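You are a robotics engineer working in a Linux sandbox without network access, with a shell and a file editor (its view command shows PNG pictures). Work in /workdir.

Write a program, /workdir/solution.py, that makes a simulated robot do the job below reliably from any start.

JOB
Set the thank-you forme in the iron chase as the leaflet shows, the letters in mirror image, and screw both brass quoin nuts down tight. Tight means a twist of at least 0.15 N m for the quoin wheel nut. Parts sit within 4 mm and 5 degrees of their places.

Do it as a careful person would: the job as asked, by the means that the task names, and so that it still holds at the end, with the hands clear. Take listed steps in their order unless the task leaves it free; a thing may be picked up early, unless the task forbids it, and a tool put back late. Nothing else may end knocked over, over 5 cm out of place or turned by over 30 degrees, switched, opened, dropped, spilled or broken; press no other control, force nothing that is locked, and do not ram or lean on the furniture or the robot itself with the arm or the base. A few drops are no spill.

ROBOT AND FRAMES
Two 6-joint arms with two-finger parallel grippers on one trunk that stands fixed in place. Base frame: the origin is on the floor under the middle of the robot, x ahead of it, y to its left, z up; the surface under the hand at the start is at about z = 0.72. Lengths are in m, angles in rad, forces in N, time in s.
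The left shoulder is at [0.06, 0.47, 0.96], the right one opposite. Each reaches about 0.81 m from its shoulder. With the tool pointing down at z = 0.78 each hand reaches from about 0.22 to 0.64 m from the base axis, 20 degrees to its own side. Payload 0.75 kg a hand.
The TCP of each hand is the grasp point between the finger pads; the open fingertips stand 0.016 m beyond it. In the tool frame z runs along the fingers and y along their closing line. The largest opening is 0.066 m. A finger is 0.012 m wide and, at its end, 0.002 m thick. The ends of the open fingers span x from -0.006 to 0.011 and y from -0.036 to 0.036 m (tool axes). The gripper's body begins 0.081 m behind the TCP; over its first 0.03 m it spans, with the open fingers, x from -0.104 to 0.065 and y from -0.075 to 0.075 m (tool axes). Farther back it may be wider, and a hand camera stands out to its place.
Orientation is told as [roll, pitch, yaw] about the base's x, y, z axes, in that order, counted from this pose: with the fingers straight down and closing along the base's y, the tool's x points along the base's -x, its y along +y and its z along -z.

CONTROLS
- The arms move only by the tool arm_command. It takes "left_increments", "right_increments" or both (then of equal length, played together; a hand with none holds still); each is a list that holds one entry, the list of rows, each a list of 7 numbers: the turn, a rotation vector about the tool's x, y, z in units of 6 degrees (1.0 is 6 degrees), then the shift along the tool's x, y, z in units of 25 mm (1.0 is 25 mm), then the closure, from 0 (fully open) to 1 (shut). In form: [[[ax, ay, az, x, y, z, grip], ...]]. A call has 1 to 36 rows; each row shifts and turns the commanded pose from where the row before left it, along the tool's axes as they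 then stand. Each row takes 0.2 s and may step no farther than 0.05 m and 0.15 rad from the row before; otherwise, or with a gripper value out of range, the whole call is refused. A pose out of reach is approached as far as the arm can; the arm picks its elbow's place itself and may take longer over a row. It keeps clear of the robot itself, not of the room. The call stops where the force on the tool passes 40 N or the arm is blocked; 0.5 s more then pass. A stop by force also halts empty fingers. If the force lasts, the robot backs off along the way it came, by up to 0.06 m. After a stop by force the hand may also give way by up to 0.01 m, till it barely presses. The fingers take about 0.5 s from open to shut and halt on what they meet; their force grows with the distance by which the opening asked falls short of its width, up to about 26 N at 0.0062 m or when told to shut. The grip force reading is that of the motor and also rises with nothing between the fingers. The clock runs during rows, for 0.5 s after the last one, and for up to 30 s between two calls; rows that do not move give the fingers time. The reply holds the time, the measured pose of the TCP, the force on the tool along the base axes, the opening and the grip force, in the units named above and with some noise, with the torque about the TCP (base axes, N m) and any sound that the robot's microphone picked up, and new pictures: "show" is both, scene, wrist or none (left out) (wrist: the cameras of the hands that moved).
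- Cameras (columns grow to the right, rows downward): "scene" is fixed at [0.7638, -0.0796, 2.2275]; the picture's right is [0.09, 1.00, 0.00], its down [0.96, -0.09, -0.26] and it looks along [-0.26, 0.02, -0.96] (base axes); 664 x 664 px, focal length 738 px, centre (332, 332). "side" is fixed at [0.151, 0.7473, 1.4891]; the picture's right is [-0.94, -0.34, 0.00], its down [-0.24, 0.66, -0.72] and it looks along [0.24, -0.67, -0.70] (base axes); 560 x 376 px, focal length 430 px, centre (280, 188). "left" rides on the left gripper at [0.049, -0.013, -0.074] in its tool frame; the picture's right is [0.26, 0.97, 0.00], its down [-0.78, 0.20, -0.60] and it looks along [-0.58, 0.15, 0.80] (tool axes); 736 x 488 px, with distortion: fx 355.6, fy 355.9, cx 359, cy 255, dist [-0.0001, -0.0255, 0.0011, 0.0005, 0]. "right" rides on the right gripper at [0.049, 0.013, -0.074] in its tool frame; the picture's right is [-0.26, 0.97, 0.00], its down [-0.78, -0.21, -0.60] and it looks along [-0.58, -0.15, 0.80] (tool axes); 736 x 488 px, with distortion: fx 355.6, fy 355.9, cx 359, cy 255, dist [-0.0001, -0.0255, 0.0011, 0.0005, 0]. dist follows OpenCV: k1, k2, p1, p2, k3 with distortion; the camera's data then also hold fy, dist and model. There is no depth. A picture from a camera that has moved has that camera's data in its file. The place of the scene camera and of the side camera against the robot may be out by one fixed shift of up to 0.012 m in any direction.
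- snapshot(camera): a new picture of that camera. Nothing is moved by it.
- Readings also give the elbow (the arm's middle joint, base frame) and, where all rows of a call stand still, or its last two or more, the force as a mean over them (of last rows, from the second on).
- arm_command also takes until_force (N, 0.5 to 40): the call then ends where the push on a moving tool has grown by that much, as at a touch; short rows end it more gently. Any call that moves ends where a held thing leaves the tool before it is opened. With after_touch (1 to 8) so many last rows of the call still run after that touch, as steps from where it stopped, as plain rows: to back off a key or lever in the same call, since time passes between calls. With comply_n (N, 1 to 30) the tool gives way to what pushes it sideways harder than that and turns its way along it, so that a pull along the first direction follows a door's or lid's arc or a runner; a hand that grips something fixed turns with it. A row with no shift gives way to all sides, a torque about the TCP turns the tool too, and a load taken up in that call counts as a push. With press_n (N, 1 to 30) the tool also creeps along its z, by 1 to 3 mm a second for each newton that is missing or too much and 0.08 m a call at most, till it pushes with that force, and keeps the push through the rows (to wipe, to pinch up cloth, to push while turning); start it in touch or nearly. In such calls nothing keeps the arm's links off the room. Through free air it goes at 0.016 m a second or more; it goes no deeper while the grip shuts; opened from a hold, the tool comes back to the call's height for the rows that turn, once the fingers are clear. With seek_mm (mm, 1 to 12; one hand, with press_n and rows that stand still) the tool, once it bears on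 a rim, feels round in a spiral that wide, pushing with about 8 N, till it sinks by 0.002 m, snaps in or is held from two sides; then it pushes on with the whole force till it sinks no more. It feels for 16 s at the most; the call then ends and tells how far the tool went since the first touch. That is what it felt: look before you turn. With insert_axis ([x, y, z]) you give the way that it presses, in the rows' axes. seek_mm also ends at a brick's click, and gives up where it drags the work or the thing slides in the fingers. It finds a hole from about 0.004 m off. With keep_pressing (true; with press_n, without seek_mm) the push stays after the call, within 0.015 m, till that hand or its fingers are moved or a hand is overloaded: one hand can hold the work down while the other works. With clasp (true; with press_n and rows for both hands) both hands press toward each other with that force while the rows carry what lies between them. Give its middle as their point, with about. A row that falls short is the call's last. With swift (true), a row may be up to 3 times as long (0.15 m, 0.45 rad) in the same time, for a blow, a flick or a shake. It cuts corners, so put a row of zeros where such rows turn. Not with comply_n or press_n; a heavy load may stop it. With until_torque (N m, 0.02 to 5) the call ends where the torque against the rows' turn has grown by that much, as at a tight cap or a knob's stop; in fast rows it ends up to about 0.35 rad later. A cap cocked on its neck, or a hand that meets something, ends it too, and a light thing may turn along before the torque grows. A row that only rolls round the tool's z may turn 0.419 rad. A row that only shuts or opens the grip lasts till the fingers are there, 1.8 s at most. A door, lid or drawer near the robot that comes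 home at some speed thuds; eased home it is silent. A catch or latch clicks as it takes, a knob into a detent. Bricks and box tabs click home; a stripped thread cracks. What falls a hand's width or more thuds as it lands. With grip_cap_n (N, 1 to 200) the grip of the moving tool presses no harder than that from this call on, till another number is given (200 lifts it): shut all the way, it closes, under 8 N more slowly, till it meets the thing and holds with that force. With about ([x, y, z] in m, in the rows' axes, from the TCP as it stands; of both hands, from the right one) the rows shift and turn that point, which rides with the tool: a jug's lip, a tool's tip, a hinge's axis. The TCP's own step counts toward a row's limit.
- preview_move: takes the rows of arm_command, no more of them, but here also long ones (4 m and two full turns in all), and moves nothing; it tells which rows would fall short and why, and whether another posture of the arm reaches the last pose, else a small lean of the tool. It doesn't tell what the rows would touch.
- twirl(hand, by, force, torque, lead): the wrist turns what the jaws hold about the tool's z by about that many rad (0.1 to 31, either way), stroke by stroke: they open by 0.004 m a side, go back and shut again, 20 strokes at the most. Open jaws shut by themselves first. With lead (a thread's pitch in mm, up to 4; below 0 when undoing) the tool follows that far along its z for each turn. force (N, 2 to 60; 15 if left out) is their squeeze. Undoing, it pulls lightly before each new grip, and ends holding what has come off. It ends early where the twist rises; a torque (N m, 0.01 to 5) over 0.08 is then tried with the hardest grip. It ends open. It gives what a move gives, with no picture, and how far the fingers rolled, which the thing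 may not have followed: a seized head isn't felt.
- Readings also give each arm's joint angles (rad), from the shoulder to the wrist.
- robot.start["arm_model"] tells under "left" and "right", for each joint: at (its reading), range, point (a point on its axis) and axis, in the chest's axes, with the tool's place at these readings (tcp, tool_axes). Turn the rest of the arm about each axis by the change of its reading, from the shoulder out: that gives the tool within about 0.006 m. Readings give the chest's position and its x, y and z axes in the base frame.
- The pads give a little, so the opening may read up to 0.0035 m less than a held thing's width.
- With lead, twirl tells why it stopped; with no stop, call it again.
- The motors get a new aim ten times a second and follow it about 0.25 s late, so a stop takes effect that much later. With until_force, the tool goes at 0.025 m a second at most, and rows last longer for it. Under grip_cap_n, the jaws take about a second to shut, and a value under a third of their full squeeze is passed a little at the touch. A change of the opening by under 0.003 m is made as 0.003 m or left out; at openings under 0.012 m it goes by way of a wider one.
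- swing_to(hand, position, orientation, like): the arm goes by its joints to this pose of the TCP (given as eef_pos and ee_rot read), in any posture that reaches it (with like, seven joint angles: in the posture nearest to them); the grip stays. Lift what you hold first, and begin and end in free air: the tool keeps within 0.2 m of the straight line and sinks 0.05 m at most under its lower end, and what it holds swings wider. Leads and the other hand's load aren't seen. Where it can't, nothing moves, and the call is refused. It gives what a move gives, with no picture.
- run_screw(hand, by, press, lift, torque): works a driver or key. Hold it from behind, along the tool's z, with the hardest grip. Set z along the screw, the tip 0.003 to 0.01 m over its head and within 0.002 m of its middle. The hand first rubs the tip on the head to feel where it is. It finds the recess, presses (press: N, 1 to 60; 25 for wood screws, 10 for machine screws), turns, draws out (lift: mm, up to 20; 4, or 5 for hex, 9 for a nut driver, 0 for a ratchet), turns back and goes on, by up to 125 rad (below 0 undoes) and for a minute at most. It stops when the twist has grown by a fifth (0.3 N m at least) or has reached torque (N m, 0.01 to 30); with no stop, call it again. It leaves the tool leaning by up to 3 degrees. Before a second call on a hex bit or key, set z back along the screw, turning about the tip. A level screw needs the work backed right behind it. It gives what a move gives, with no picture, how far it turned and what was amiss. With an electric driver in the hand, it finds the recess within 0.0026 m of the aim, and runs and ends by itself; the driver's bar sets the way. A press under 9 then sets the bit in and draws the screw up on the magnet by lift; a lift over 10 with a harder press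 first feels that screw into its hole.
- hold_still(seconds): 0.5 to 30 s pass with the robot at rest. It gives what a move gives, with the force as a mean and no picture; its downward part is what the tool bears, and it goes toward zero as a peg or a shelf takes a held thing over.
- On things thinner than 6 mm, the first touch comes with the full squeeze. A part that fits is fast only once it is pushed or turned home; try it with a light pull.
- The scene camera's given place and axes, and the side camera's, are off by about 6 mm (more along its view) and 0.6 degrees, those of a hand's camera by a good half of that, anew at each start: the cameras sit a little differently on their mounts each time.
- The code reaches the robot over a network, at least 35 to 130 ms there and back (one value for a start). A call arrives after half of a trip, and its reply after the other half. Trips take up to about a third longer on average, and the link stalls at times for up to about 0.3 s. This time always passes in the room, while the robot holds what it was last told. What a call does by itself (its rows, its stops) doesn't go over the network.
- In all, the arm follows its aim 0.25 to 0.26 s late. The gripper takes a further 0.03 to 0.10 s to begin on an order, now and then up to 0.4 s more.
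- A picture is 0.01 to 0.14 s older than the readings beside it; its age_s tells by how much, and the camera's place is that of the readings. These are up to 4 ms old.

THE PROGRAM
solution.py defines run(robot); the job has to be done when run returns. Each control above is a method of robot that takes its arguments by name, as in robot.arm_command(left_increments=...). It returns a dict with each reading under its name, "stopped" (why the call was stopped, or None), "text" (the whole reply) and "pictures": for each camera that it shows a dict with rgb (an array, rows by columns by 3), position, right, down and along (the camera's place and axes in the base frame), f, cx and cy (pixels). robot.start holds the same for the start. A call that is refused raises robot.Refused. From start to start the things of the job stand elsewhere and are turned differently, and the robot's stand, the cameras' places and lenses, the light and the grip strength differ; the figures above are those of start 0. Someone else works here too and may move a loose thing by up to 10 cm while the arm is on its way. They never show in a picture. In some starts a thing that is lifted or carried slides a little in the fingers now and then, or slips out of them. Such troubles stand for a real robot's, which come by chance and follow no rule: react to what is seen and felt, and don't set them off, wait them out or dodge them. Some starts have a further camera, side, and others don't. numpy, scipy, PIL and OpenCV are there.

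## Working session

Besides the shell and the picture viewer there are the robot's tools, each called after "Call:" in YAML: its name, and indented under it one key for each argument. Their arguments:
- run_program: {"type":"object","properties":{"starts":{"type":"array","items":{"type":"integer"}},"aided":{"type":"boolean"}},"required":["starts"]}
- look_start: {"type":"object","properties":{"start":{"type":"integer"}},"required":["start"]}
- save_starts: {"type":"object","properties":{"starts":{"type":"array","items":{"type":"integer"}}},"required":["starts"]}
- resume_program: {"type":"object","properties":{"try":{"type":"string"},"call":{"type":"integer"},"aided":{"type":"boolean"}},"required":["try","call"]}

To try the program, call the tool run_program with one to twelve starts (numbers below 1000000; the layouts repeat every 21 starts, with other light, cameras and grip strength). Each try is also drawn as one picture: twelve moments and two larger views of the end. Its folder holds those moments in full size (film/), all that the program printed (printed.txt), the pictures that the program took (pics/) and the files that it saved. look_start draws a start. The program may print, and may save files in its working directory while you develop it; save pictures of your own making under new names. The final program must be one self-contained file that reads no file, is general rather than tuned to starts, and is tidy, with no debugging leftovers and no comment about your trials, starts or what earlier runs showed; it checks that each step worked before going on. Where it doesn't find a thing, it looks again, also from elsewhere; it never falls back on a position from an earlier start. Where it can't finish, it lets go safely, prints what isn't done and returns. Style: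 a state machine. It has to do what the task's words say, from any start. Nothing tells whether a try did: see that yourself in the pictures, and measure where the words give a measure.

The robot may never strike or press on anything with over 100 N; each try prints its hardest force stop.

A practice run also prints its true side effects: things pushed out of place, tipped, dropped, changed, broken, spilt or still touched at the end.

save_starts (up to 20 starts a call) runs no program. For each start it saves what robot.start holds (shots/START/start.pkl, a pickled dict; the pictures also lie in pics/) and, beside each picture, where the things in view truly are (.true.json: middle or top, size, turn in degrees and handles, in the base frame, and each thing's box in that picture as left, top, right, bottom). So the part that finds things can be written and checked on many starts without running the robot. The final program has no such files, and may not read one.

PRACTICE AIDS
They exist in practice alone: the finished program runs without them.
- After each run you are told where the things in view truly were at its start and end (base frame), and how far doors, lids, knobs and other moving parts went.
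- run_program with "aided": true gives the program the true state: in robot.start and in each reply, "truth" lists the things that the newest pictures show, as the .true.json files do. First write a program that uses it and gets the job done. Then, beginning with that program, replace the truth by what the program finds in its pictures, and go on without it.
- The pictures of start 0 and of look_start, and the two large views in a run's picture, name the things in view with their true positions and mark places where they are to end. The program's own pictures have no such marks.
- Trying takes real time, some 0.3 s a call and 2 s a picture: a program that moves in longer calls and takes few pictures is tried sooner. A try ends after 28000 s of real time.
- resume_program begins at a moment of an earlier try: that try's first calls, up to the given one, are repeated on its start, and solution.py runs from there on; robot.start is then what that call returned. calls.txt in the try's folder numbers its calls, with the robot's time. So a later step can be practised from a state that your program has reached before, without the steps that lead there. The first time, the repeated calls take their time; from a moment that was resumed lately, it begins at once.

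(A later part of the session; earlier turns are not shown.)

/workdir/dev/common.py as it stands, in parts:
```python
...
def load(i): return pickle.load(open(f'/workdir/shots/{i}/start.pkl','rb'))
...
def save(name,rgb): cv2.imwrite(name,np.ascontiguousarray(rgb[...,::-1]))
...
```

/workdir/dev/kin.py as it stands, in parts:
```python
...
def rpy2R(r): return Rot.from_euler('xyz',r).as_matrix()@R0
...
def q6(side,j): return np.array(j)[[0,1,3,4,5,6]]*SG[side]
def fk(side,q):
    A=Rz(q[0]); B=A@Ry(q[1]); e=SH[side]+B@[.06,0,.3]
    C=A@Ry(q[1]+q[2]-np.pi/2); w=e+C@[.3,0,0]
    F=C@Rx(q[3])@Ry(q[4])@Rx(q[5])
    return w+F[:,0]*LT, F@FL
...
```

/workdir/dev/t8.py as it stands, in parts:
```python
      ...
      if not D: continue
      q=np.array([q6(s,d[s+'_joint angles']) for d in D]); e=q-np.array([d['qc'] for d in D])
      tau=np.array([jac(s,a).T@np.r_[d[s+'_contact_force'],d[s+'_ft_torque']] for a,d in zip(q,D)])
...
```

View /workdir/start0/pics/000_scene.png

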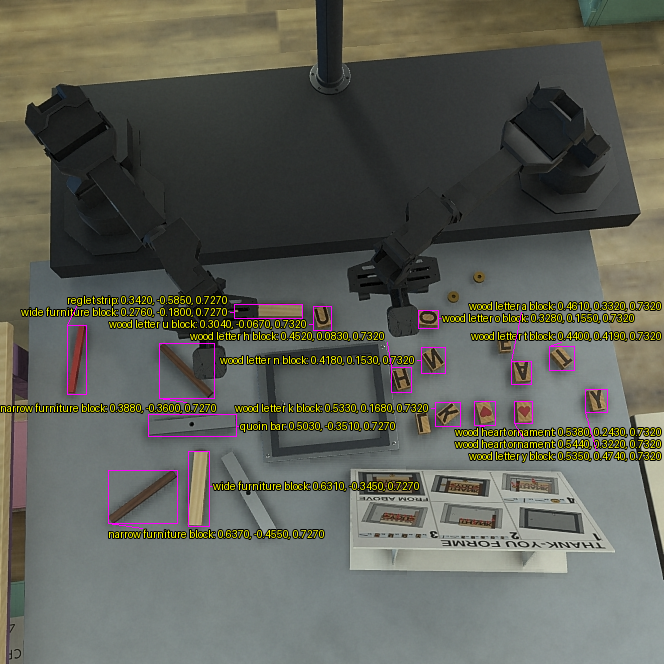

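```bash
cd /workdir; cat dev/t9.py; echo -----; cat dev/t3.py; ls runs/005_start0/pics | head -100; ls runs/005_start2/pics | wc -l
```

```text
from common import *
from kin import *
from scipy.optimize import least_squares
from scipy.ndimage import map_coordinates
import scipy.sparse as sp
np.set_printoptions(precision=2,suppress=True,linewidth=200)
cams=[]
def add(ds,s):
    d=ds[0]; p=d['pictures'][s]; Rm=rpy2R(d[s+'_ee_rot']); Rc=Rm.T@np.array([p['right'],p['down'],p['along']]).T; c=Rm.T@(p['position']-d[s+'_eef_pos'])
    cams.append(dict(s=s,R=Rot.from_matrix(Rc).as_matrix(),c=c,pics=[(d['pictures'][s],d[s+'_grip_width'],cv2.GaussianBlur(np.sqrt(d['pictures'][s]['rgb'].astype(np.float32).mean(2)),(0,0),.8)) for d in ds]))
for run in ('005_start2','005_start5'):
    log=pickle.load(open(f'../runs/{run}/log.pkl','rb'))
    for s in ('left','right'): add([d for d in log[1:] if d['tag']=='finger' and d['side']==s][:5],s)
for i in list(range(20))+list(range(21,41)):
    d=load(i)
    for s in ('left','right'): add([d],s)
for s in ('left','right'):
    M=np.array([[*c['c']*1000,*Rot.from_matrix(c['R']).as_rotvec()*1000,c['pics'][0][0]['f'],c['pics'][0][0]['cx'],c['pics'][0][0]['cy']] for c in cams if c['s']==s]); print(s,M.mean(0),M.std(0))
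def lines(m):
    a=np.array([m[0],m[8],m[2]]); b=np.array([m[1],m[8],m[2]]); c=np.array([m[3],m[7],-.04]); d=np.array([m[4],m[5],-.02]); e=np.array([m[0],m[6],m[2]])
    return [(a,b),(b,c),(e,d)]
S=[np.linspace(.2,.8,5),np.linspace(.05,1.05,14),np.linspace(.06,1.1,12)]
def pr(cam,k,x,m,ds=0):
    p,w,_=cam['pics'][k]; R=cam['R'] if x is None else Rot.from_rotvec(x[3:]).as_matrix()@cam['R']
    q=dict(p); q['position']=cam['c']+x[:3]; q['right'],q['down'],q['along']=R.T
    P=np.vstack([a+(s[:,None]+ds)*(b-a) for (a,b),s in zip(lines(m),S)])
    return proj(q,np.vstack([(P+[0,w/2,0])*[1,sg,1] for sg in (-1,1)]))
m=np.array([.0085,-.0015,.016,-.012,.0165,.0125,.001,.002,0]); X=np.zeros((len(cams),6))
sgn=np.r_[np.ones(5),np.ones(14),-np.ones(12)]; sgn=np.r_[sgn,-sgn]
def meas(cam,k,x,reach):
    u=pr(cam,k,x,m); t=pr(cam,k,x,m,.01)-u; t/=np.linalg.norm(t,axis=1)[:,None]; n=t[:,::-1]*[1,-1]*sgn[:,None]
    o=np.arange(-reach-1,reach+2); G=u[:,None,None]+o[None,:,None,None]*n[:,None,None]+np.arange(-2,3)[None,None,:,None]*t[:,None,None]
    f=map_coordinates(cam['pics'][k][2],[G[...,1],G[...,0]],order=1,mode='nearest').mean(2); g=f[:,2:]-f[:,:-2]
    j=np.clip(g.argmax(1),1,g.shape[1]-2); r=np.arange(len(j)); a,b,c=g[r,j-1],g[r,j],g[r,j+1]
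    gd=(b>.5)&(b>=a)&(b>=c)&(u[:,0]>5)&(u[:,0]<730)&(u[:,1]<482); off=np.where(gd,j-reach+0.5*(a-c)/(a-2*b+c-1e-9),0)
    return u+off[:,None]*n,n*gd[:,None]
sig=np.array([.002]*3+[.005]*3)
for it,reach in enumerate((30,24,16,10,6,4,3,3)):
    O=[[meas(c,k,x,reach) for k in range(len(c['pics']))] for c,x in zip(cams,X)]
    for _ in range(4):
        H=np.zeros((9+6*len(cams),)*2); g=np.zeros(len(H)); E=[]
        for i,(c,ob) in enumerate(zip(cams,O)):
            f=lambda z:np.concatenate([((pr(c,k,z[9:],z[:9])-u)*n).sum(1) for k,(u,n) in enumerate(ob)])
            z=np.r_[m,X[i]]; r=f(z); J=np.array([(f(z+np.eye(15)[j]*1e-6)-r)/1e-6 for j in range(15)]).T
            w=1/(1+(r/max(.5,reach/4))**2); I=np.r_[np.arange(9),9+6*i+np.arange(6)]
            H[np.ix_(I,I)]+=J.T@(J*w[:,None]); g[I]+=J.T@(r*w); H[I[9:],I[9:]]+=1/sig**2; g[I[9:]]+=X[i]/sig**2; E.append(np.median(abs(r[r!=0])))
        H[:9,:9]+=np.eye(9)/.003**2
        dx=-np.linalg.solve(H,g); m=m+dx[:9]; X=X+dx[9:].reshape(-1,6)
print(m*1000,np.median(E),np.max(E)); print(X[:4]*1000); print(np.array(E[:4])); print(X.std(0)*1000,X[4::2].mean(0)*1000,X[5::2].mean(0)*1000)
ims=[]
for i,k in ((0,0),(1,3),(2,2),(9,0)):
    im=cams[i]['pics'][k][0]['rgb'].copy()
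    for u in pr(cams[i],k,X[i],m): cv2.circle(im,(int(round(u[0])),int(round(u[1]))),1,(255,0,0),-1)
    ims.append(im[100:])
save('../tmp/a.png',np.vstack([np.hstack(ims[:2]),np.hstack(ims[2:])]))
-----
import sys
from common import *
from kin import *
from scipy.optimize import least_squares
from scipy.ndimage import map_coordinates
np.set_printoptions(precision=2,suppress=True,linewidth=200)
run=sys.argv[1]; c0={'004_start0':(.4845,-.0765),'004_start1':(.468,-.084)}[run]
log=pickle.load(open(f'../runs/{run}/log.pkl','rb'))
V=[d for d in log[1:] if d['tag']=='view']
R,t,X,ci,pi,ob,e=pickle.load(open(f'../tmp/sfm_{run}.pkl','rb'))
I=[i for i in range(len(V)) if ((ci==i)&(e<2)).sum()>35]
g=np.array({'004_start0':[3.62,-4.73,9.97,4.57,4.34,-1.07,5.74],'004_start1':[-1.12,7.11,11.5,-0.08,-2.36,-5.26,22.98]}[run])/1000; G=Rot.from_rotvec(g[:3]).as_matrix(); cc=np.array([.5,0,.75])
P=[]
masks={}
for s in ('left','right'):
    st=np.array([d['pictures'][s]['rgb'].mean(2) for d in V if d['side']==s])
    masks[s]=cv2.dilate((np.percentile(st,90,axis=0)<60).astype(np.uint8),np.ones((15,15)))
for i in I:
    p=dict(V[i]['pictures'][V[i]['side']]); p['position']=cc+g[3:6]+(1+g[6])*G@(t[i]-cc); p['right'],p['down'],p['along']=(G@R[i]).T; p['mask']=masks[V[i]['side']]
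    p['g']=cv2.GaussianBlur(p['rgb'].astype(np.float32).mean(2),(0,0),0.7); P.append(p)
def W(x,Q): return Q@Rot.from_rotvec(x[3:6]).as_matrix().T+x[:3]
def pts(x,kind,side,s):
    hx,hy,ox,oy,h,px,py=x[6:13]
    a,b,z={0:(hx,hy,0),1:(ox,oy,0),2:(ox,oy,-h),3:(px,py,-h),4:(x[13],x[14],0),5:(hx,hy,-x[15])}[kind]
    c=np.array([[a,b,z],[a,-b,z],[-a,-b,z],[-a,b,z]]); A,B=c[side],c[(side+1)%4]
    return W(x,A+s[:,None]*(B-A))
NR=np.array([[1,0,0],[0,-1,0],[-1,0,0],[0,1,0.]])
x=np.r_[c0,.739,0,0,0,.0895,.1025,.105,.118,.015,.113,.136,.0895,.1025,.015]
x0=x.copy()
for it,reach in enumerate((16,12,8,6,5,4,3,3)):
    O=[]
    for n,p in enumerate(P):
        cam=Rot.from_rotvec(x[3:6]).as_matrix().T@(p['position']-x[:3])
        for side in range(4):
            d=cam@NR[side]; k=side%2
            kinds=[]
            if d>x[6+k]: kinds.append((0,-1))
            elif it>3 and d<x[6+k]-.03: kinds+=[(4,1),(5,-1)]
            if d<x[8+k]: kinds.append((1,1))
            elif it>3 and d>x[8+k]+.01: kinds.append((2,1))
            if it>2 and k==1: kinds.append((3,0))
            for kind,pol in kinds:
                s=np.linspace(.06,.94,30); Q=pts(x,kind,side,s); u=proj(p,Q)
                tg=proj(p,pts(x,kind,side,s+.001))-u; tg/=np.linalg.norm(tg,axis=1)[:,None]+1e-12; nr=tg[:,::-1]*[1,-1]
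                nr*=np.sign(((proj(p,Q+NR[side]*.001)-u)*nr).sum(1))[:,None]
                okk=(u[:,0]>10)&(u[:,0]<725)&(u[:,1]>10)&(u[:,1]<477)&((Q-p['position'])@p['along']>.05)
                okk[okk]&=p['mask'][u[okk,1].astype(int),u[okk,0].astype(int)]==0
                if okk.sum()<3: continue
                s,u,tg,nr=s[okk],u[okk],tg[okk],nr[okk]; o=np.arange(-reach-1,reach+2)
                G=u[:,None,None]+o[None,:,None,None]*nr[:,None,None]+np.arange(-3,4)[None,None,:,None]*tg[:,None,None]
                pr=map_coordinates(p['g'],[G[...,1],G[...,0]],order=1,mode='nearest').mean(2); g=pr[:,2:]-pr[:,:-2]; g=g*pol if pol else abs(g)
                j=np.clip(g.argmax(1),1,g.shape[1]-2); r=np.arange(len(j)); a,b,c=g[r,j-1],g[r,j],g[r,j+1]
                gd=(b>3)&(b>=a)&(b>=c); off=j-reach+0.5*(a-c)/(a-2*b+c-1e-9)
                if gd.any(): O.append((n,kind,side,s[gd],(u+off[:,None]*nr)[gd],nr[gd]))
    def res(x): return np.concatenate([((proj(P[n],pts(x,kind,side,s))-u)*nr).sum(1)*(1 if kind<2 else .3) for n,kind,side,s,u,nr in O]+[(x-x0)[6:]/(.00001 if it<3 else .003)])
    r=least_squares(res,x,loss='cauchy',f_scale=max(.5,reach/5),x_scale=1e-3,max_nfev=12); x=r.x
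print(x[:6]*1000); print('hx hy ox oy h px py hx2 hy2 hin',x[6:]*1000,np.median(abs(r.fun)))
for kind in range(6): print(kind,[(len(v:=np.concatenate([[]]+[((proj(P[n],pts(x,k,sd,s))-u)*nr).sum(1) for n,k,sd,s,u,nr in O if k==kind and sd==side])),round(float(np.median(v)),2) if len(v) else 0) for side in range(4)])
G=Rot.from_rotvec(x[3:6]).as_matrix()
for p in P:
    p['position']=G.T@(p['position']-x[:3])
    for k in ('right','down','along'): p[k]=G.T@p[k]
    del p['g']
pickle.dump(P,open(f'../tmp/P_{run}.pkl','wb'))
000_left.json
000_left.png
000_right.json
000_right.png
000_scene.json
000_scene.png
000_side.json
000_side.png
002_scene.json
002_scene.png
004_left.json
004_left.png
005_left.json
005_left.png
007_left.json
007_left.png
008_left.json
008_left.png
009_left.json
009_left.png
011_left.json
011_left.png
012_left.json
012_left.png
013_left.json
013_left.png
015_left.json
015_left.png
016_left.json
016_left.png
017_left.json
017_left.png
019_left.json
019_left.png
021_left.json
021_left.png
022_left.json
022_left.png
023_left.json
023_left.png
025_left.json
025_left.png
027_left.json
027_left.png
028_left.json
028_left.png
029_left.json
029_left.png
031_left.json
031_left.png
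033_left.json
033_left.png
034_left.json
034_left.png
036_left.json
036_left.png
037_left.json
037_left.png
038_left.json
038_left.png
040_left.json
040_left.png
041_left.json
041_left.png
043_left.json
043_left.png
044_left.json
044_left.png
046_left.json
046_left.png
051_right.json
051_right.png
052_right.json
052_right.png
053_right.json
053_right.png
055_right.json
055_right.png
056_right.json
056_right.png
057_right.json
057_right.png
058_right.json
058_right.png
060_right.json
060_right.png
061_right.json
061_right.png
062_right.json
062_right.png
064_right.json
064_right.png
065_right.json
065_right.png
066_right.json
066_right.png
068_right.json
068_right.png
069_right.json
069_right.png
102
```

```bash
cd /workdir/dev; cat > t10.py <<'E'
from common import *
import glob
fs=sorted(glob.glob('../runs/005_start0/pics/*_left.png'))
print(len(fs))
sel=fs[-6:]
ims=[cv2.imread(f)[...,::-1] for f in sel]
save('../tmp/a.png',np.vstack([np.hstack(ims[i:i+2]) for i in (0,2,4)]))
log=pickle.load(open('../runs/004_start0/log.pkl','rb'))
V=[d for d in log[1:] if d['tag']=='view']
ims=[V[i]['pictures'][V[i]['side']]['rgb'] for i in (0,5,10,15,25,33)]
save('../tmp/b.png',np.vstack([np.hstack(ims[i:i+2]) for i in (0,2,4)]))
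E
python t10.py
```

```text
31
```

View /workdir/tmp/a.png

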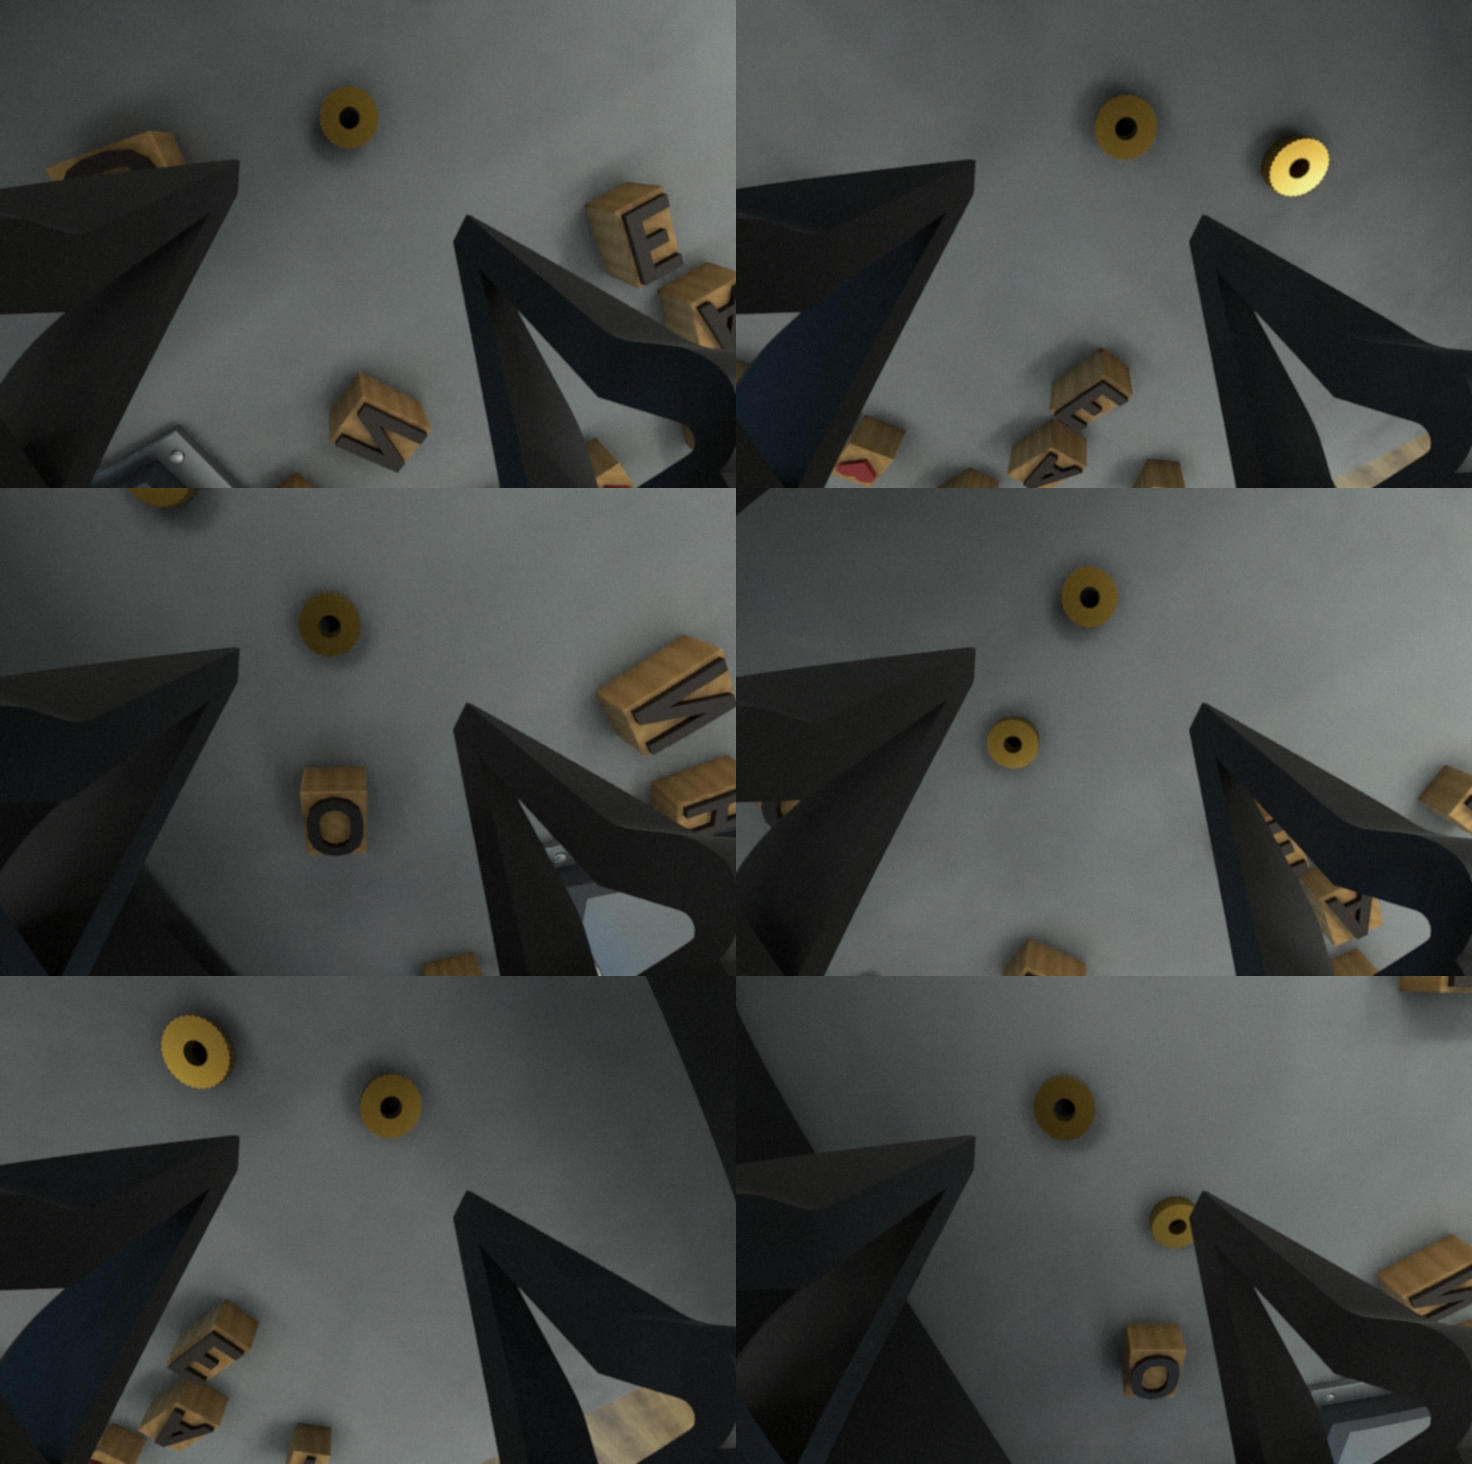

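View /workdir/tmp/b.png

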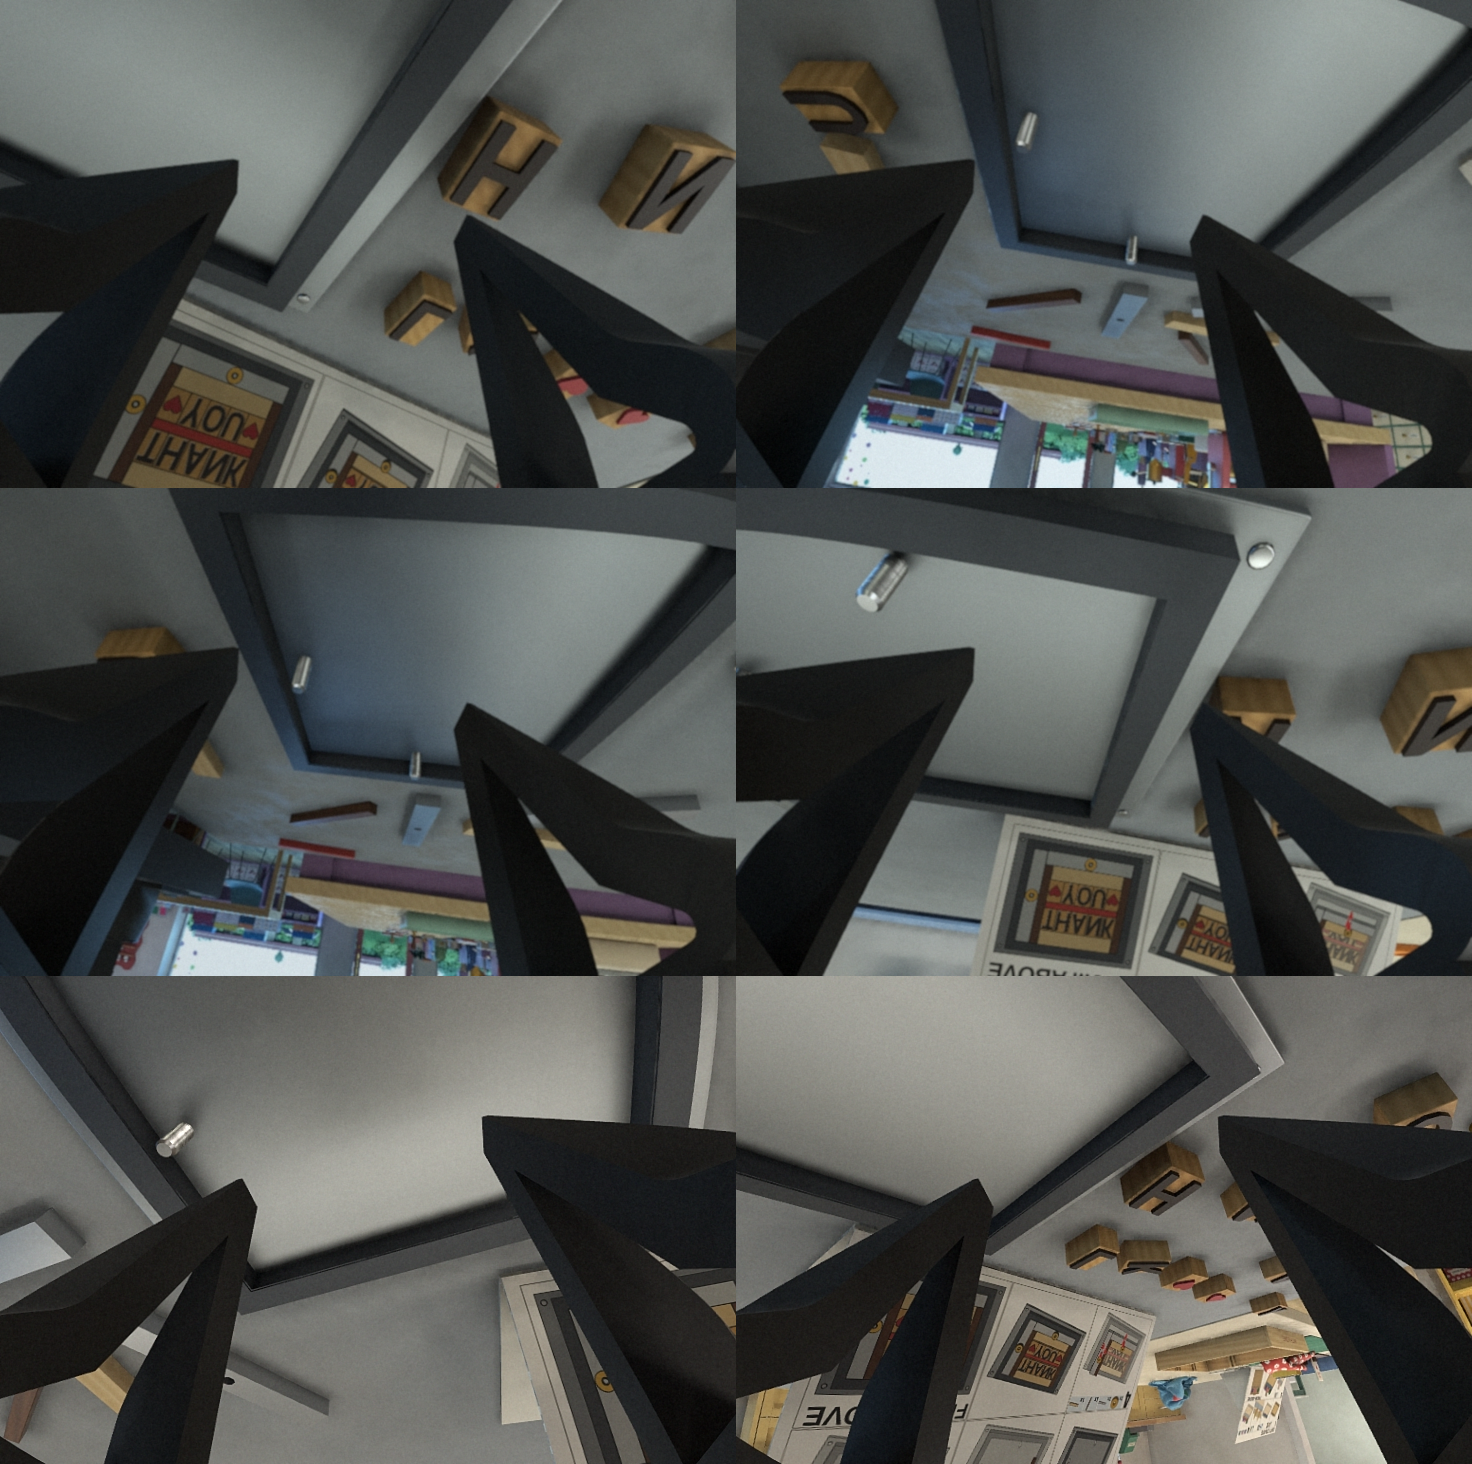

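```bash
cd /workdir/dev; cat > t10.py <<'E'
from common import *
from kin import *
np.set_printoptions(precision=2,suppress=True,linewidth=200)
log=pickle.load(open('../runs/004_start0/log.pkl','rb'))
d=log[5]
for k,v in d.items():
    if k=='pictures':
        for c,p in v.items(): print(c,{a:(b if a!='rgb' else b.shape) for a,b in p.items()})
    elif k!='truth': print(k,repr(v)[:700])
print(load(0)['arm_model'] if 'arm_model' in load(0) else None)
E=[]
for d in log[1:]:
    s=d['side']; q=q6(s,d[s+'_joint angles']); p,R=fk(s,q); E.append(np.r_[(p-d[s+'_eef_pos'])*1000,Rot.from_matrix(R@rpy2R(d[s+'_ee_rot']).T).as_rotvec()*1000,s=='left'])
E=np.array(E)
for k in (0,1): print(E[E[:,6]==k].mean(0),E[E[:,6]==k].std(0))
ims=[cv2.resize(load(i)['pictures']['scene']['rgb'],(332,332),interpolation=cv2.INTER_AREA) for i in range(20)]
save('../tmp/a.png',np.vstack([np.hstack(ims[i:i+5]) for i in range(0,20,5)]))
E
python t10.py; fc-list 2>/dev/null | head; find / -name "*.ttf" 2>/dev/null | head
```

```text
stopped None
text "time_s: 16.1\nleft_eef_pos: [0.4115, 0.0122, 0.8555]\nleft_ee_rot: [0.012, -0.169, -0.017]\nleft_contact_force: [10.1, -14.2, -2.2]\nleft_mean force: [10.27, -14.31, -2.94]\nleft_ft_torque: [-0.16, 0.01, 0.02]\nleft_grip_width: 0.066\nleft_gripper_force: 0.0\nleft_joint angles: [0.967, 0.852, 0.0, 0.922, -0.15, 1.283, 0.986]\nleft_elbow: [0.2111, 0.2518, 1.113]\nright_eef_pos: [0.3288, -0.417, 0.968]\nright_ee_rot: [0.005, 0.007, 0.002]\nright_contact_force: [3.6, 0.5, 0.1]\nright_mean force: [3.07, 0.75, -0.07]\nright_ft_torque: [-0.01, 0.09, 0.04]\nright_grip_width: 0.066\nright_gripper_force: 0.0\nright_joint angles: [0.19, -0.225, 0.0, 2.128, 0.007, 1.244, 0.185]\nright_elbow: [0.051, -
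time_s 16.1
left_eef_pos [0.4115, 0.0122, 0.8555]
left_ee_rot [0.012, -0.169, -0.017]
left_contact_force [10.1, -14.2, -2.2]
left_mean force [10.27, -14.31, -2.94]
left_ft_torque [-0.16, 0.01, 0.02]
left_grip_width 0.066
left_gripper_force 0.0
left_joint angles [0.967, 0.852, 0.0, 0.922, -0.15, 1.283, 0.986]
left_elbow [0.2111, 0.2518, 1.113]
right_eef_pos [0.3288, -0.417, 0.968]
right_ee_rot [0.005, 0.007, 0.002]
right_contact_force [3.6, 0.5, 0.1]
right_mean force [3.07, 0.75, -0.07]
right_ft_torque [-0.01, 0.09, 0.04]
right_grip_width 0.066
right_gripper_force 0.0
right_joint angles [0.19, -0.225, 0.0, 2.128, 0.007, 1.244, 0.185]
right_elbow [0.051, -0.472, 1.266]
left joints allow a turn about the tool's z of [4.014, -1.92]
chest position [0.0001, 0.0001, 0.96]
chest axes [[1.0, 0.0, 0.0], [0.0, 1.0, 0.0], [0.0, 0.0, 1.0]]
left {'position': array([ 0.35, -0.  ,  0.92]), 'right': array([-0.24,  0.97, -0.03]), 'down': array([0.67, 0.19, 0.72]), 'along': array([ 0.71,  0.15, -0.69]), 'f': 355.6, 'cx': 359.0, 'cy': 255.0, 'fy': 355.9, 'dist': array([-0.  , -0.03,  0.  ,  0.  ,  0.  ]), 'model': 'radial', 'age_s': 0.028, 'rgb': (488, 736, 3)}
side 'left'
qc array([-0.97,  0.83,  0.92,  0.16,  1.29, -0.99])
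tag 'view'
{'left': {'at': [0.96517, 0.55798, 0.0, 1.00479, 0.00209, 1.5961, 0.95906], 'range': [[-3.05433, 3.05433], [-1.81514, 1.22173], [0.0, 0.0], [0.03491, 3.10669], [-3.05433, 3.05433], [-1.8326, 2.19911], [-3.05433, 3.05433]], 'point': [[0.06, 0.47, -0.048], [0.06, 0.47, 0.0], [0.06, 0.47, 0.0], [0.1792, 0.2979, 0.223], [0.293, 0.1335, 0.2246], [0.35, 0.0513, 0.2254], [0.3488, 0.0526, 0.1207]], 'axis': [[0.0, 0.0, -1.0], [0.8221, 0.5693, 0.0], [0.0, 0.0, 0.0], [0.8221, 0.5693, 0.0], [-0.5693, 0.8221, -0.0082], [0.8221, 0.5693, -0.0021], [0.0115, -0.0129, 0.9999]], 'slides': [False, False, False, False, False, False, False], 'tcp': [0.3477, 0.0538, 0.0257], 'tool_axes': [[-0.9999, 0.0053, 0.0108], [0.0054, 0.9999, 0.0128], [-0.0107, 0.0129, -0.9999]]}, 'right': {'at': [0.57753, 0.16057, 0.0, 1.52315, 0.00052, 1.47253, 0.57474], 'range': [[-3.05433, 3.05433], [-1.81514, 1.22173], [0.0, 0.0], [0.03491, 3.10669], [-3.05433, 3.05433], [-1.8326, 2.19911], [-3.05433, 3.05433]], 'point': [[0.06, -0.47, -0.0481], [0.06, -0.47, 0.0], [0.06, -0.47, 0.0], [0.1494, -0.4117, 0.2866], [0.3159, -0.3032, 0.2641], [0.3992, -0.249, 0.2528], [0.3979, -0.2498, 0.1481]], 'axis': [[0.0, 0.0, 1.0], [-0.5459, 0.8378, 0.0], [0.0, 0.0, 0.0], [-0.5459, 0.8378, 0.0], [0.8325, 0.5425, -0.1127], [-0.5459, 0.8379, 0.0004], [-0.0125, -0.0076, -0.9999]], 'slides': [False, False, False, False, False, False, False], 'tcp': [0.3968, -0.2505, 0.0531], 'tool_axes': [[-0.9999, -0.0018, 0.0117], [-0.0019, 1.0, -0.0076], [-0.0117, -0.0076, -0.9999]]}}
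[ 0.32  0.14 -0.49 -0.23  0.77  0.33  0.  ] [0.23 0.24 0.36 1.   1.   1.04 0.  ]
[ 0.2  -0.16 -0.64  0.22  1.   -0.59  1.  ] [0.28 0.31 0.33 1.01 0.89 1.06 0.  ]
```

View /workdir/tmp/a.png

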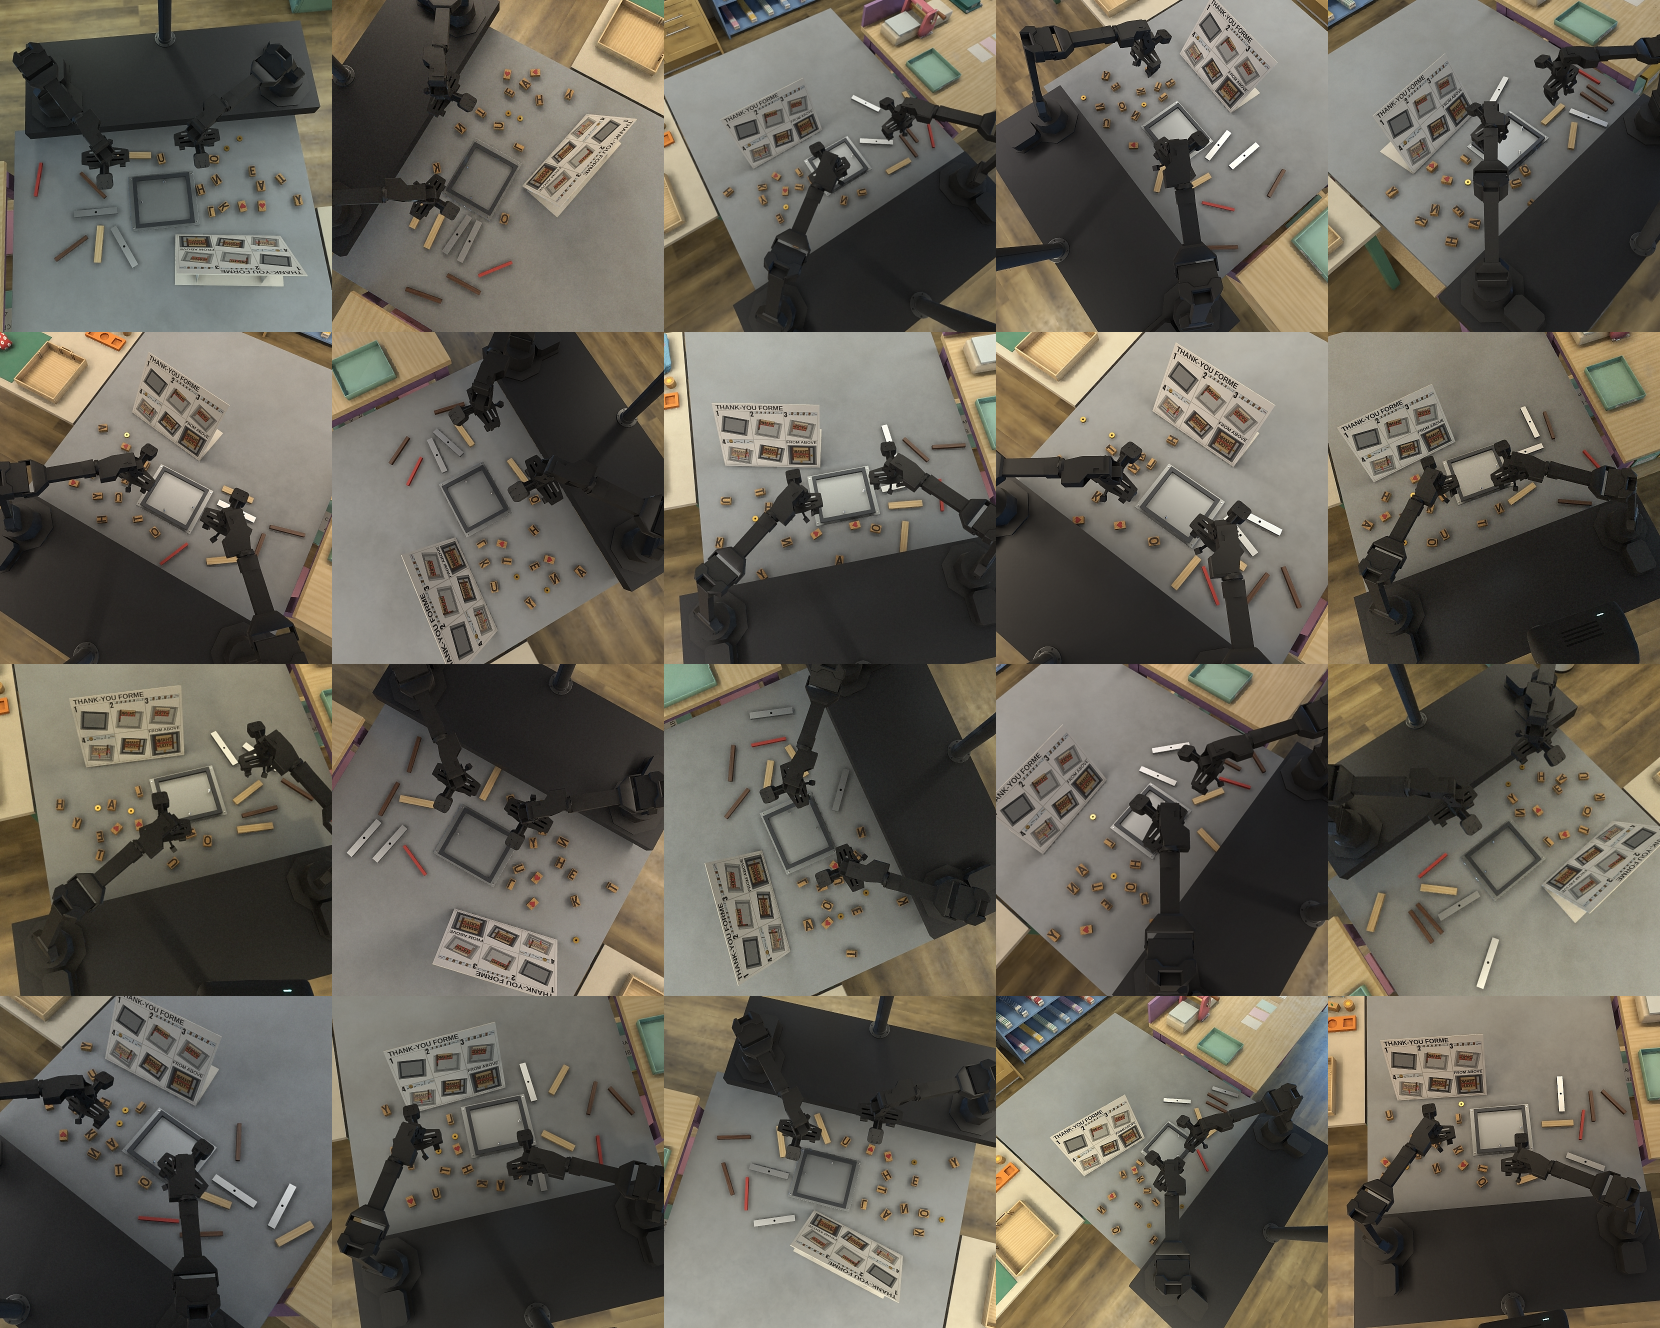

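```bash
mkdir -p /workdir/src; cd /workdir/src
cat > 00_head.py <<'E'
"""Sets the thank-you forme in the chase and screws both quoin nuts down.

Lengths are in mm, angles in rad, poses are 4 x 4 matrices in the base frame.
A part's frame lies in the middle of its underside, with x along its length.
The chase's frame lies in the middle of its bed, x away from the robot.
"""
import itertools
from dataclasses import dataclass

import cv2
import numpy as np
from scipy import ndimage
from scipy.optimize import least_squares
from scipy.spatial.transform import Rotation
E
cat > 10_geometry.py <<'E'
# ---------------------------------------------------------------- geometry

def turn(axis, angle):
    """Rotation about axis 0, 1 or 2; the angle may be an array."""
    angle = np.asarray(angle, float)
    out = np.tile(np.eye(4), angle.shape + (1, 1))
    i, j = (axis + 1) % 3, (axis + 2) % 3
    out[..., i, i] = out[..., j, j] = np.cos(angle)
    out[..., j, i] = np.sin(angle)
    out[..., i, j] = -np.sin(angle)
    return out


def shift(x, y, z):
    """Translation; the lengths may be arrays."""
    offset = np.stack(np.broadcast_arrays(x, y, z), -1)
    out = np.tile(np.eye(4), offset.shape[:-1] + (1, 1))
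    out[..., :3, 3] = offset
    return out


def level(x, y, z, yaw):
    return shift(x, y, z) @ turn(2, yaw)


def frame(rotation, position):
    out = np.eye(4)
    out[:3, :3], out[:3, 3] = rotation, position
    return out


def twist(vector):
    """Pose from a translation and a rotation vector."""
    return frame(Rotation.from_rotvec(vector[3:]).as_matrix(), vector[:3])


def untwist(pose):
    return np.r_[pose[:3, 3], Rotation.from_matrix(pose[:3, :3]).as_rotvec()]


def inverse(pose):
    return np.linalg.inv(pose)


def moved(pose, points):
    return points @ np.swapaxes(pose[..., :3, :3], -1, -2) + pose[..., None, :3, 3]


def origin(pose):
    return pose[..., :3, 3]


def heading(pose):
    return np.arctan2(-pose[..., 0, 1], pose[..., 1, 1])


def wrap(angle, period=2 * np.pi):
    return (angle + period / 2) % period - period / 2


def length(vectors):
    return np.linalg.norm(vectors, axis=-1)


def grid(*axes):
    """All combinations of the axes' values, one array for each axis."""
    return [a.ravel() for a in np.meshgrid(*axes, indexing="ij")]


def span(reach, step):
    """Values from -reach to reach that include zero."""
    return np.arange(-round(reach / step), round(reach / step) + 1) * float(step)


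@dataclass
class Box:
    """A box that stands on the origin of its pose."""
    pose: np.ndarray
    size: tuple

    def local(self, points):
        return moved(inverse(self.pose), points) - [0, 0, self.size[2] / 2]

    def distance(self, points):
        beyond = np.abs(self.local(points)) - np.array(self.size) / 2
        return length(np.maximum(beyond, 0)) + np.minimum(beyond.max(-1), 0)

    def crossed(self, eye, points):
        """Where the lines from the eye to the points enter the box: 0 at the eye, 1 at the point."""
        start = self.local(eye[None])
        way = self.local(points) - start + 1e-9
        half = np.sign(way) * self.size / 2
        enter, leave = ((-half - start) / way).max(-1), ((half - start) / way).min(-1)
        return np.where((enter < leave) & (leave > 0), enter, np.inf)

    def surface(self, step):
        """Points on the box's edges."""
        ticks = [np.linspace(-s / 2, s / 2, int(s / step) + 2) for s in self.size]
        points = np.stack(grid(*ticks), -1)
        on_faces = np.isclose(np.abs(points), np.array(self.size) / 2).sum(1)
        return moved(self.pose, points[on_faces >= 2] + [0, 0, self.size[2] / 2])
E
cat > 20_kinematics.py <<'E'
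# -------------------------------------------------------------- kinematics

SHOULDERS = {"left": np.array([60.0, 470.0, 960.0]), "right": np.array([60.0, -470.0, 960.0])}
UPPER_ARM = (59.55, 300.0)
FOREARM = 300.0
HAND = 199.7
JOINT_LOW = np.array([-3.054, -1.815, 0.38, -3.054, 0.2, -3.054])
JOINT_HIGH = np.array([3.054, 1.2217, 3.106, 3.054, 2.199, 3.054])
DOWN = turn(1, np.pi)
FULL_OPENING = 66.0
TIP = np.array([2.6, 0.0, 16.25])


def forward(side, joints):
    """Pose of the tool for the joint angles."""
    q = np.moveaxis(np.asarray(joints), -1, 0)
    return (shift(*SHOULDERS[side]) @ turn(2, q[0]) @ turn(1, q[1]) @ shift(UPPER_ARM[0], 0, UPPER_ARM[1])
            @ turn(1, q[2] - np.pi / 2) @ shift(FOREARM, 0, 0) @ turn(0, q[3]) @ turn(1, q[4])
            @ turn(0, q[5]) @ shift(HAND, 0, 0) @ turn(1, np.pi / 2))


def wrist_of(side, pose):
    return origin(pose) - HAND * pose[..., :3, 2] - SHOULDERS[side]


def backward(side, pose):
    """Joint angles for a tool pose, elbow up; out of reach, the elbow comes out straight."""
    wrist = wrist_of(side, pose)
    upper, crook, far = np.hypot(*UPPER_ARM), np.arctan2(*UPPER_ARM), length(wrist)
    waist = np.arctan2(wrist[..., 1], wrist[..., 0])
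    shoulder = (np.arccos(wrist[..., 2] / far) - crook
                - np.arccos(np.clip((upper ** 2 + far ** 2 - FOREARM ** 2) / (2 * upper * far), -1, 1)))
    elbow = np.pi + crook - np.arccos(np.clip((upper ** 2 + FOREARM ** 2 - far ** 2) / (2 * upper * FOREARM), -1, 1))
    rest = turn(1, np.pi / 2 - shoulder - elbow) @ turn(2, -waist) @ pose @ turn(1, -np.pi / 2)
    return np.stack([waist, shoulder, elbow, np.arctan2(rest[..., 1, 0], -rest[..., 2, 0]),
                     np.arccos(np.clip(rest[..., 0, 0], -1, 1)), np.arctan2(rest[..., 0, 1], rest[..., 0, 2])], -1)


def hand_pose(x, y, z, yaw, lean=0.0, roll=0.0):
    """Tool pose with the fingertips at a point, pointing down but for a lean towards yaw and a roll about it."""
    return level(x, y, z, yaw) @ turn(1, -np.asarray(lean)) @ turn(0, roll) @ DOWN @ shift(*-TIP)


def tip_of(pose):
    return origin(pose @ shift(*TIP))


def raised(pose, height):
    return shift(0, 0, height) @ pose


def sweep(side, start, end, steps):
    """Poses from start to end with the wrist on an arc about the shoulder and the hand turning about the vertical."""
    keys = []
    for pose in (start, end):
        wrist = wrist_of(side, pose)
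        waist = np.arctan2(wrist[1], wrist[0])
        roll, pitch, yaw = Rotation.from_matrix((pose @ DOWN)[:3, :3]).as_euler("xyz")
        keys.append(np.array([waist, length(wrist[:2]), tip_of(pose)[2], wrap(yaw - waist), pitch, roll]))
    waist, radius, height, yaw, pitch, roll = (keys[0] + np.outer(steps, keys[1] - keys[0])).T
    x, y, _ = SHOULDERS[side]
    poses = (level(x + radius * np.cos(waist), y + radius * np.sin(waist), 0, waist + yaw)
             @ turn(1, pitch) @ turn(0, roll) @ DOWN @ shift(0, 0, HAND))
    return raised(poses, height - tip_of(poses)[:, 2])


def straight(start, end, steps):
    """Poses from start to end with the tool on a straight line."""
    change = untwist(inverse(start) @ end)
    return np.array([start @ twist(change * step) for step in steps])
E
cd ../dev; cat > build.py <<'E'
import glob,sys
def core(): return '\n\n'.join(open(f).read().strip('\n')+'\n' for f in sorted(glob.glob('/workdir/src/*.py')))
if __name__=='__main__':
    s=core()
    open('/workdir/dev/core.py','w').write(s)
    if len(sys.argv)>1:
        for f in sys.argv[1:]:
            if f!='final': s+='\n\n'+open('/workdir/dev/'+f).read()
        open('/workdir/solution.py','w').write(s)
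E
python build.py; cat > t10.py <<'E'
from core import *
from common import load
np.set_printoptions(precision=2,suppress=True,linewidth=200)
SG={'left':np.array([-1,1,1,-1,1,-1.]),'right':np.ones(6)}
E=[]
for i in range(20):
    d=load(i)
    for s in SG:
        m=d['arm_model'][s]; q=np.array(m['at'])[[0,1,3,4,5,6]]*SG[s]; T=forward(s,q)
        Tm=frame(Rotation.from_euler('xyz',d[s+'_ee_rot']).as_matrix()@DOWN[:3,:3],np.array(d[s+'_eef_pos'])*1000)
        E.append(np.r_[origin(T)-np.array(m['tcp'])*1000-[0,0,960],origin(T)-origin(Tm),untwist(inverse(T)@Tm)[3:]*1000,(backward(s,Tm)-q)*1000,np.array(d['chest position'])*1000])
E=np.array(E); print(E.mean(0)); print(E.std(0))
a=hand_pose(400,100,750,.3,.2); b=hand_pose(300,300,800,-2,.4,.1); p=sweep('left',a,b,np.linspace(0,1,4)); print(abs(p[0]-a).max(),abs(p[-1]-b).max(),heading(a),a)
E
python t10.py
```

```text
[ -0.09  -0.01   0.03  -0.07   0.11   0.02  -0.04  -0.64   0.28  -0.1   -0.14   0.26   0.15  -0.66   0.19   0.02   0.04 959.98]
[0.03 0.04 0.04 0.13 0.13 0.13 0.63 0.68 1.06 0.36 0.77 1.25 0.72 0.98 1.17 0.12 0.09 0.11]
1.1368683772161603e-13 5.684341886080802e-14 0.3 [[ -0.94  -0.3    0.19 399.35]
 [ -0.29   0.96   0.06  99.8 ]
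 [ -0.2    0.    -0.98 766.44]
 [  0.     0.     0.     1.  ]]
```

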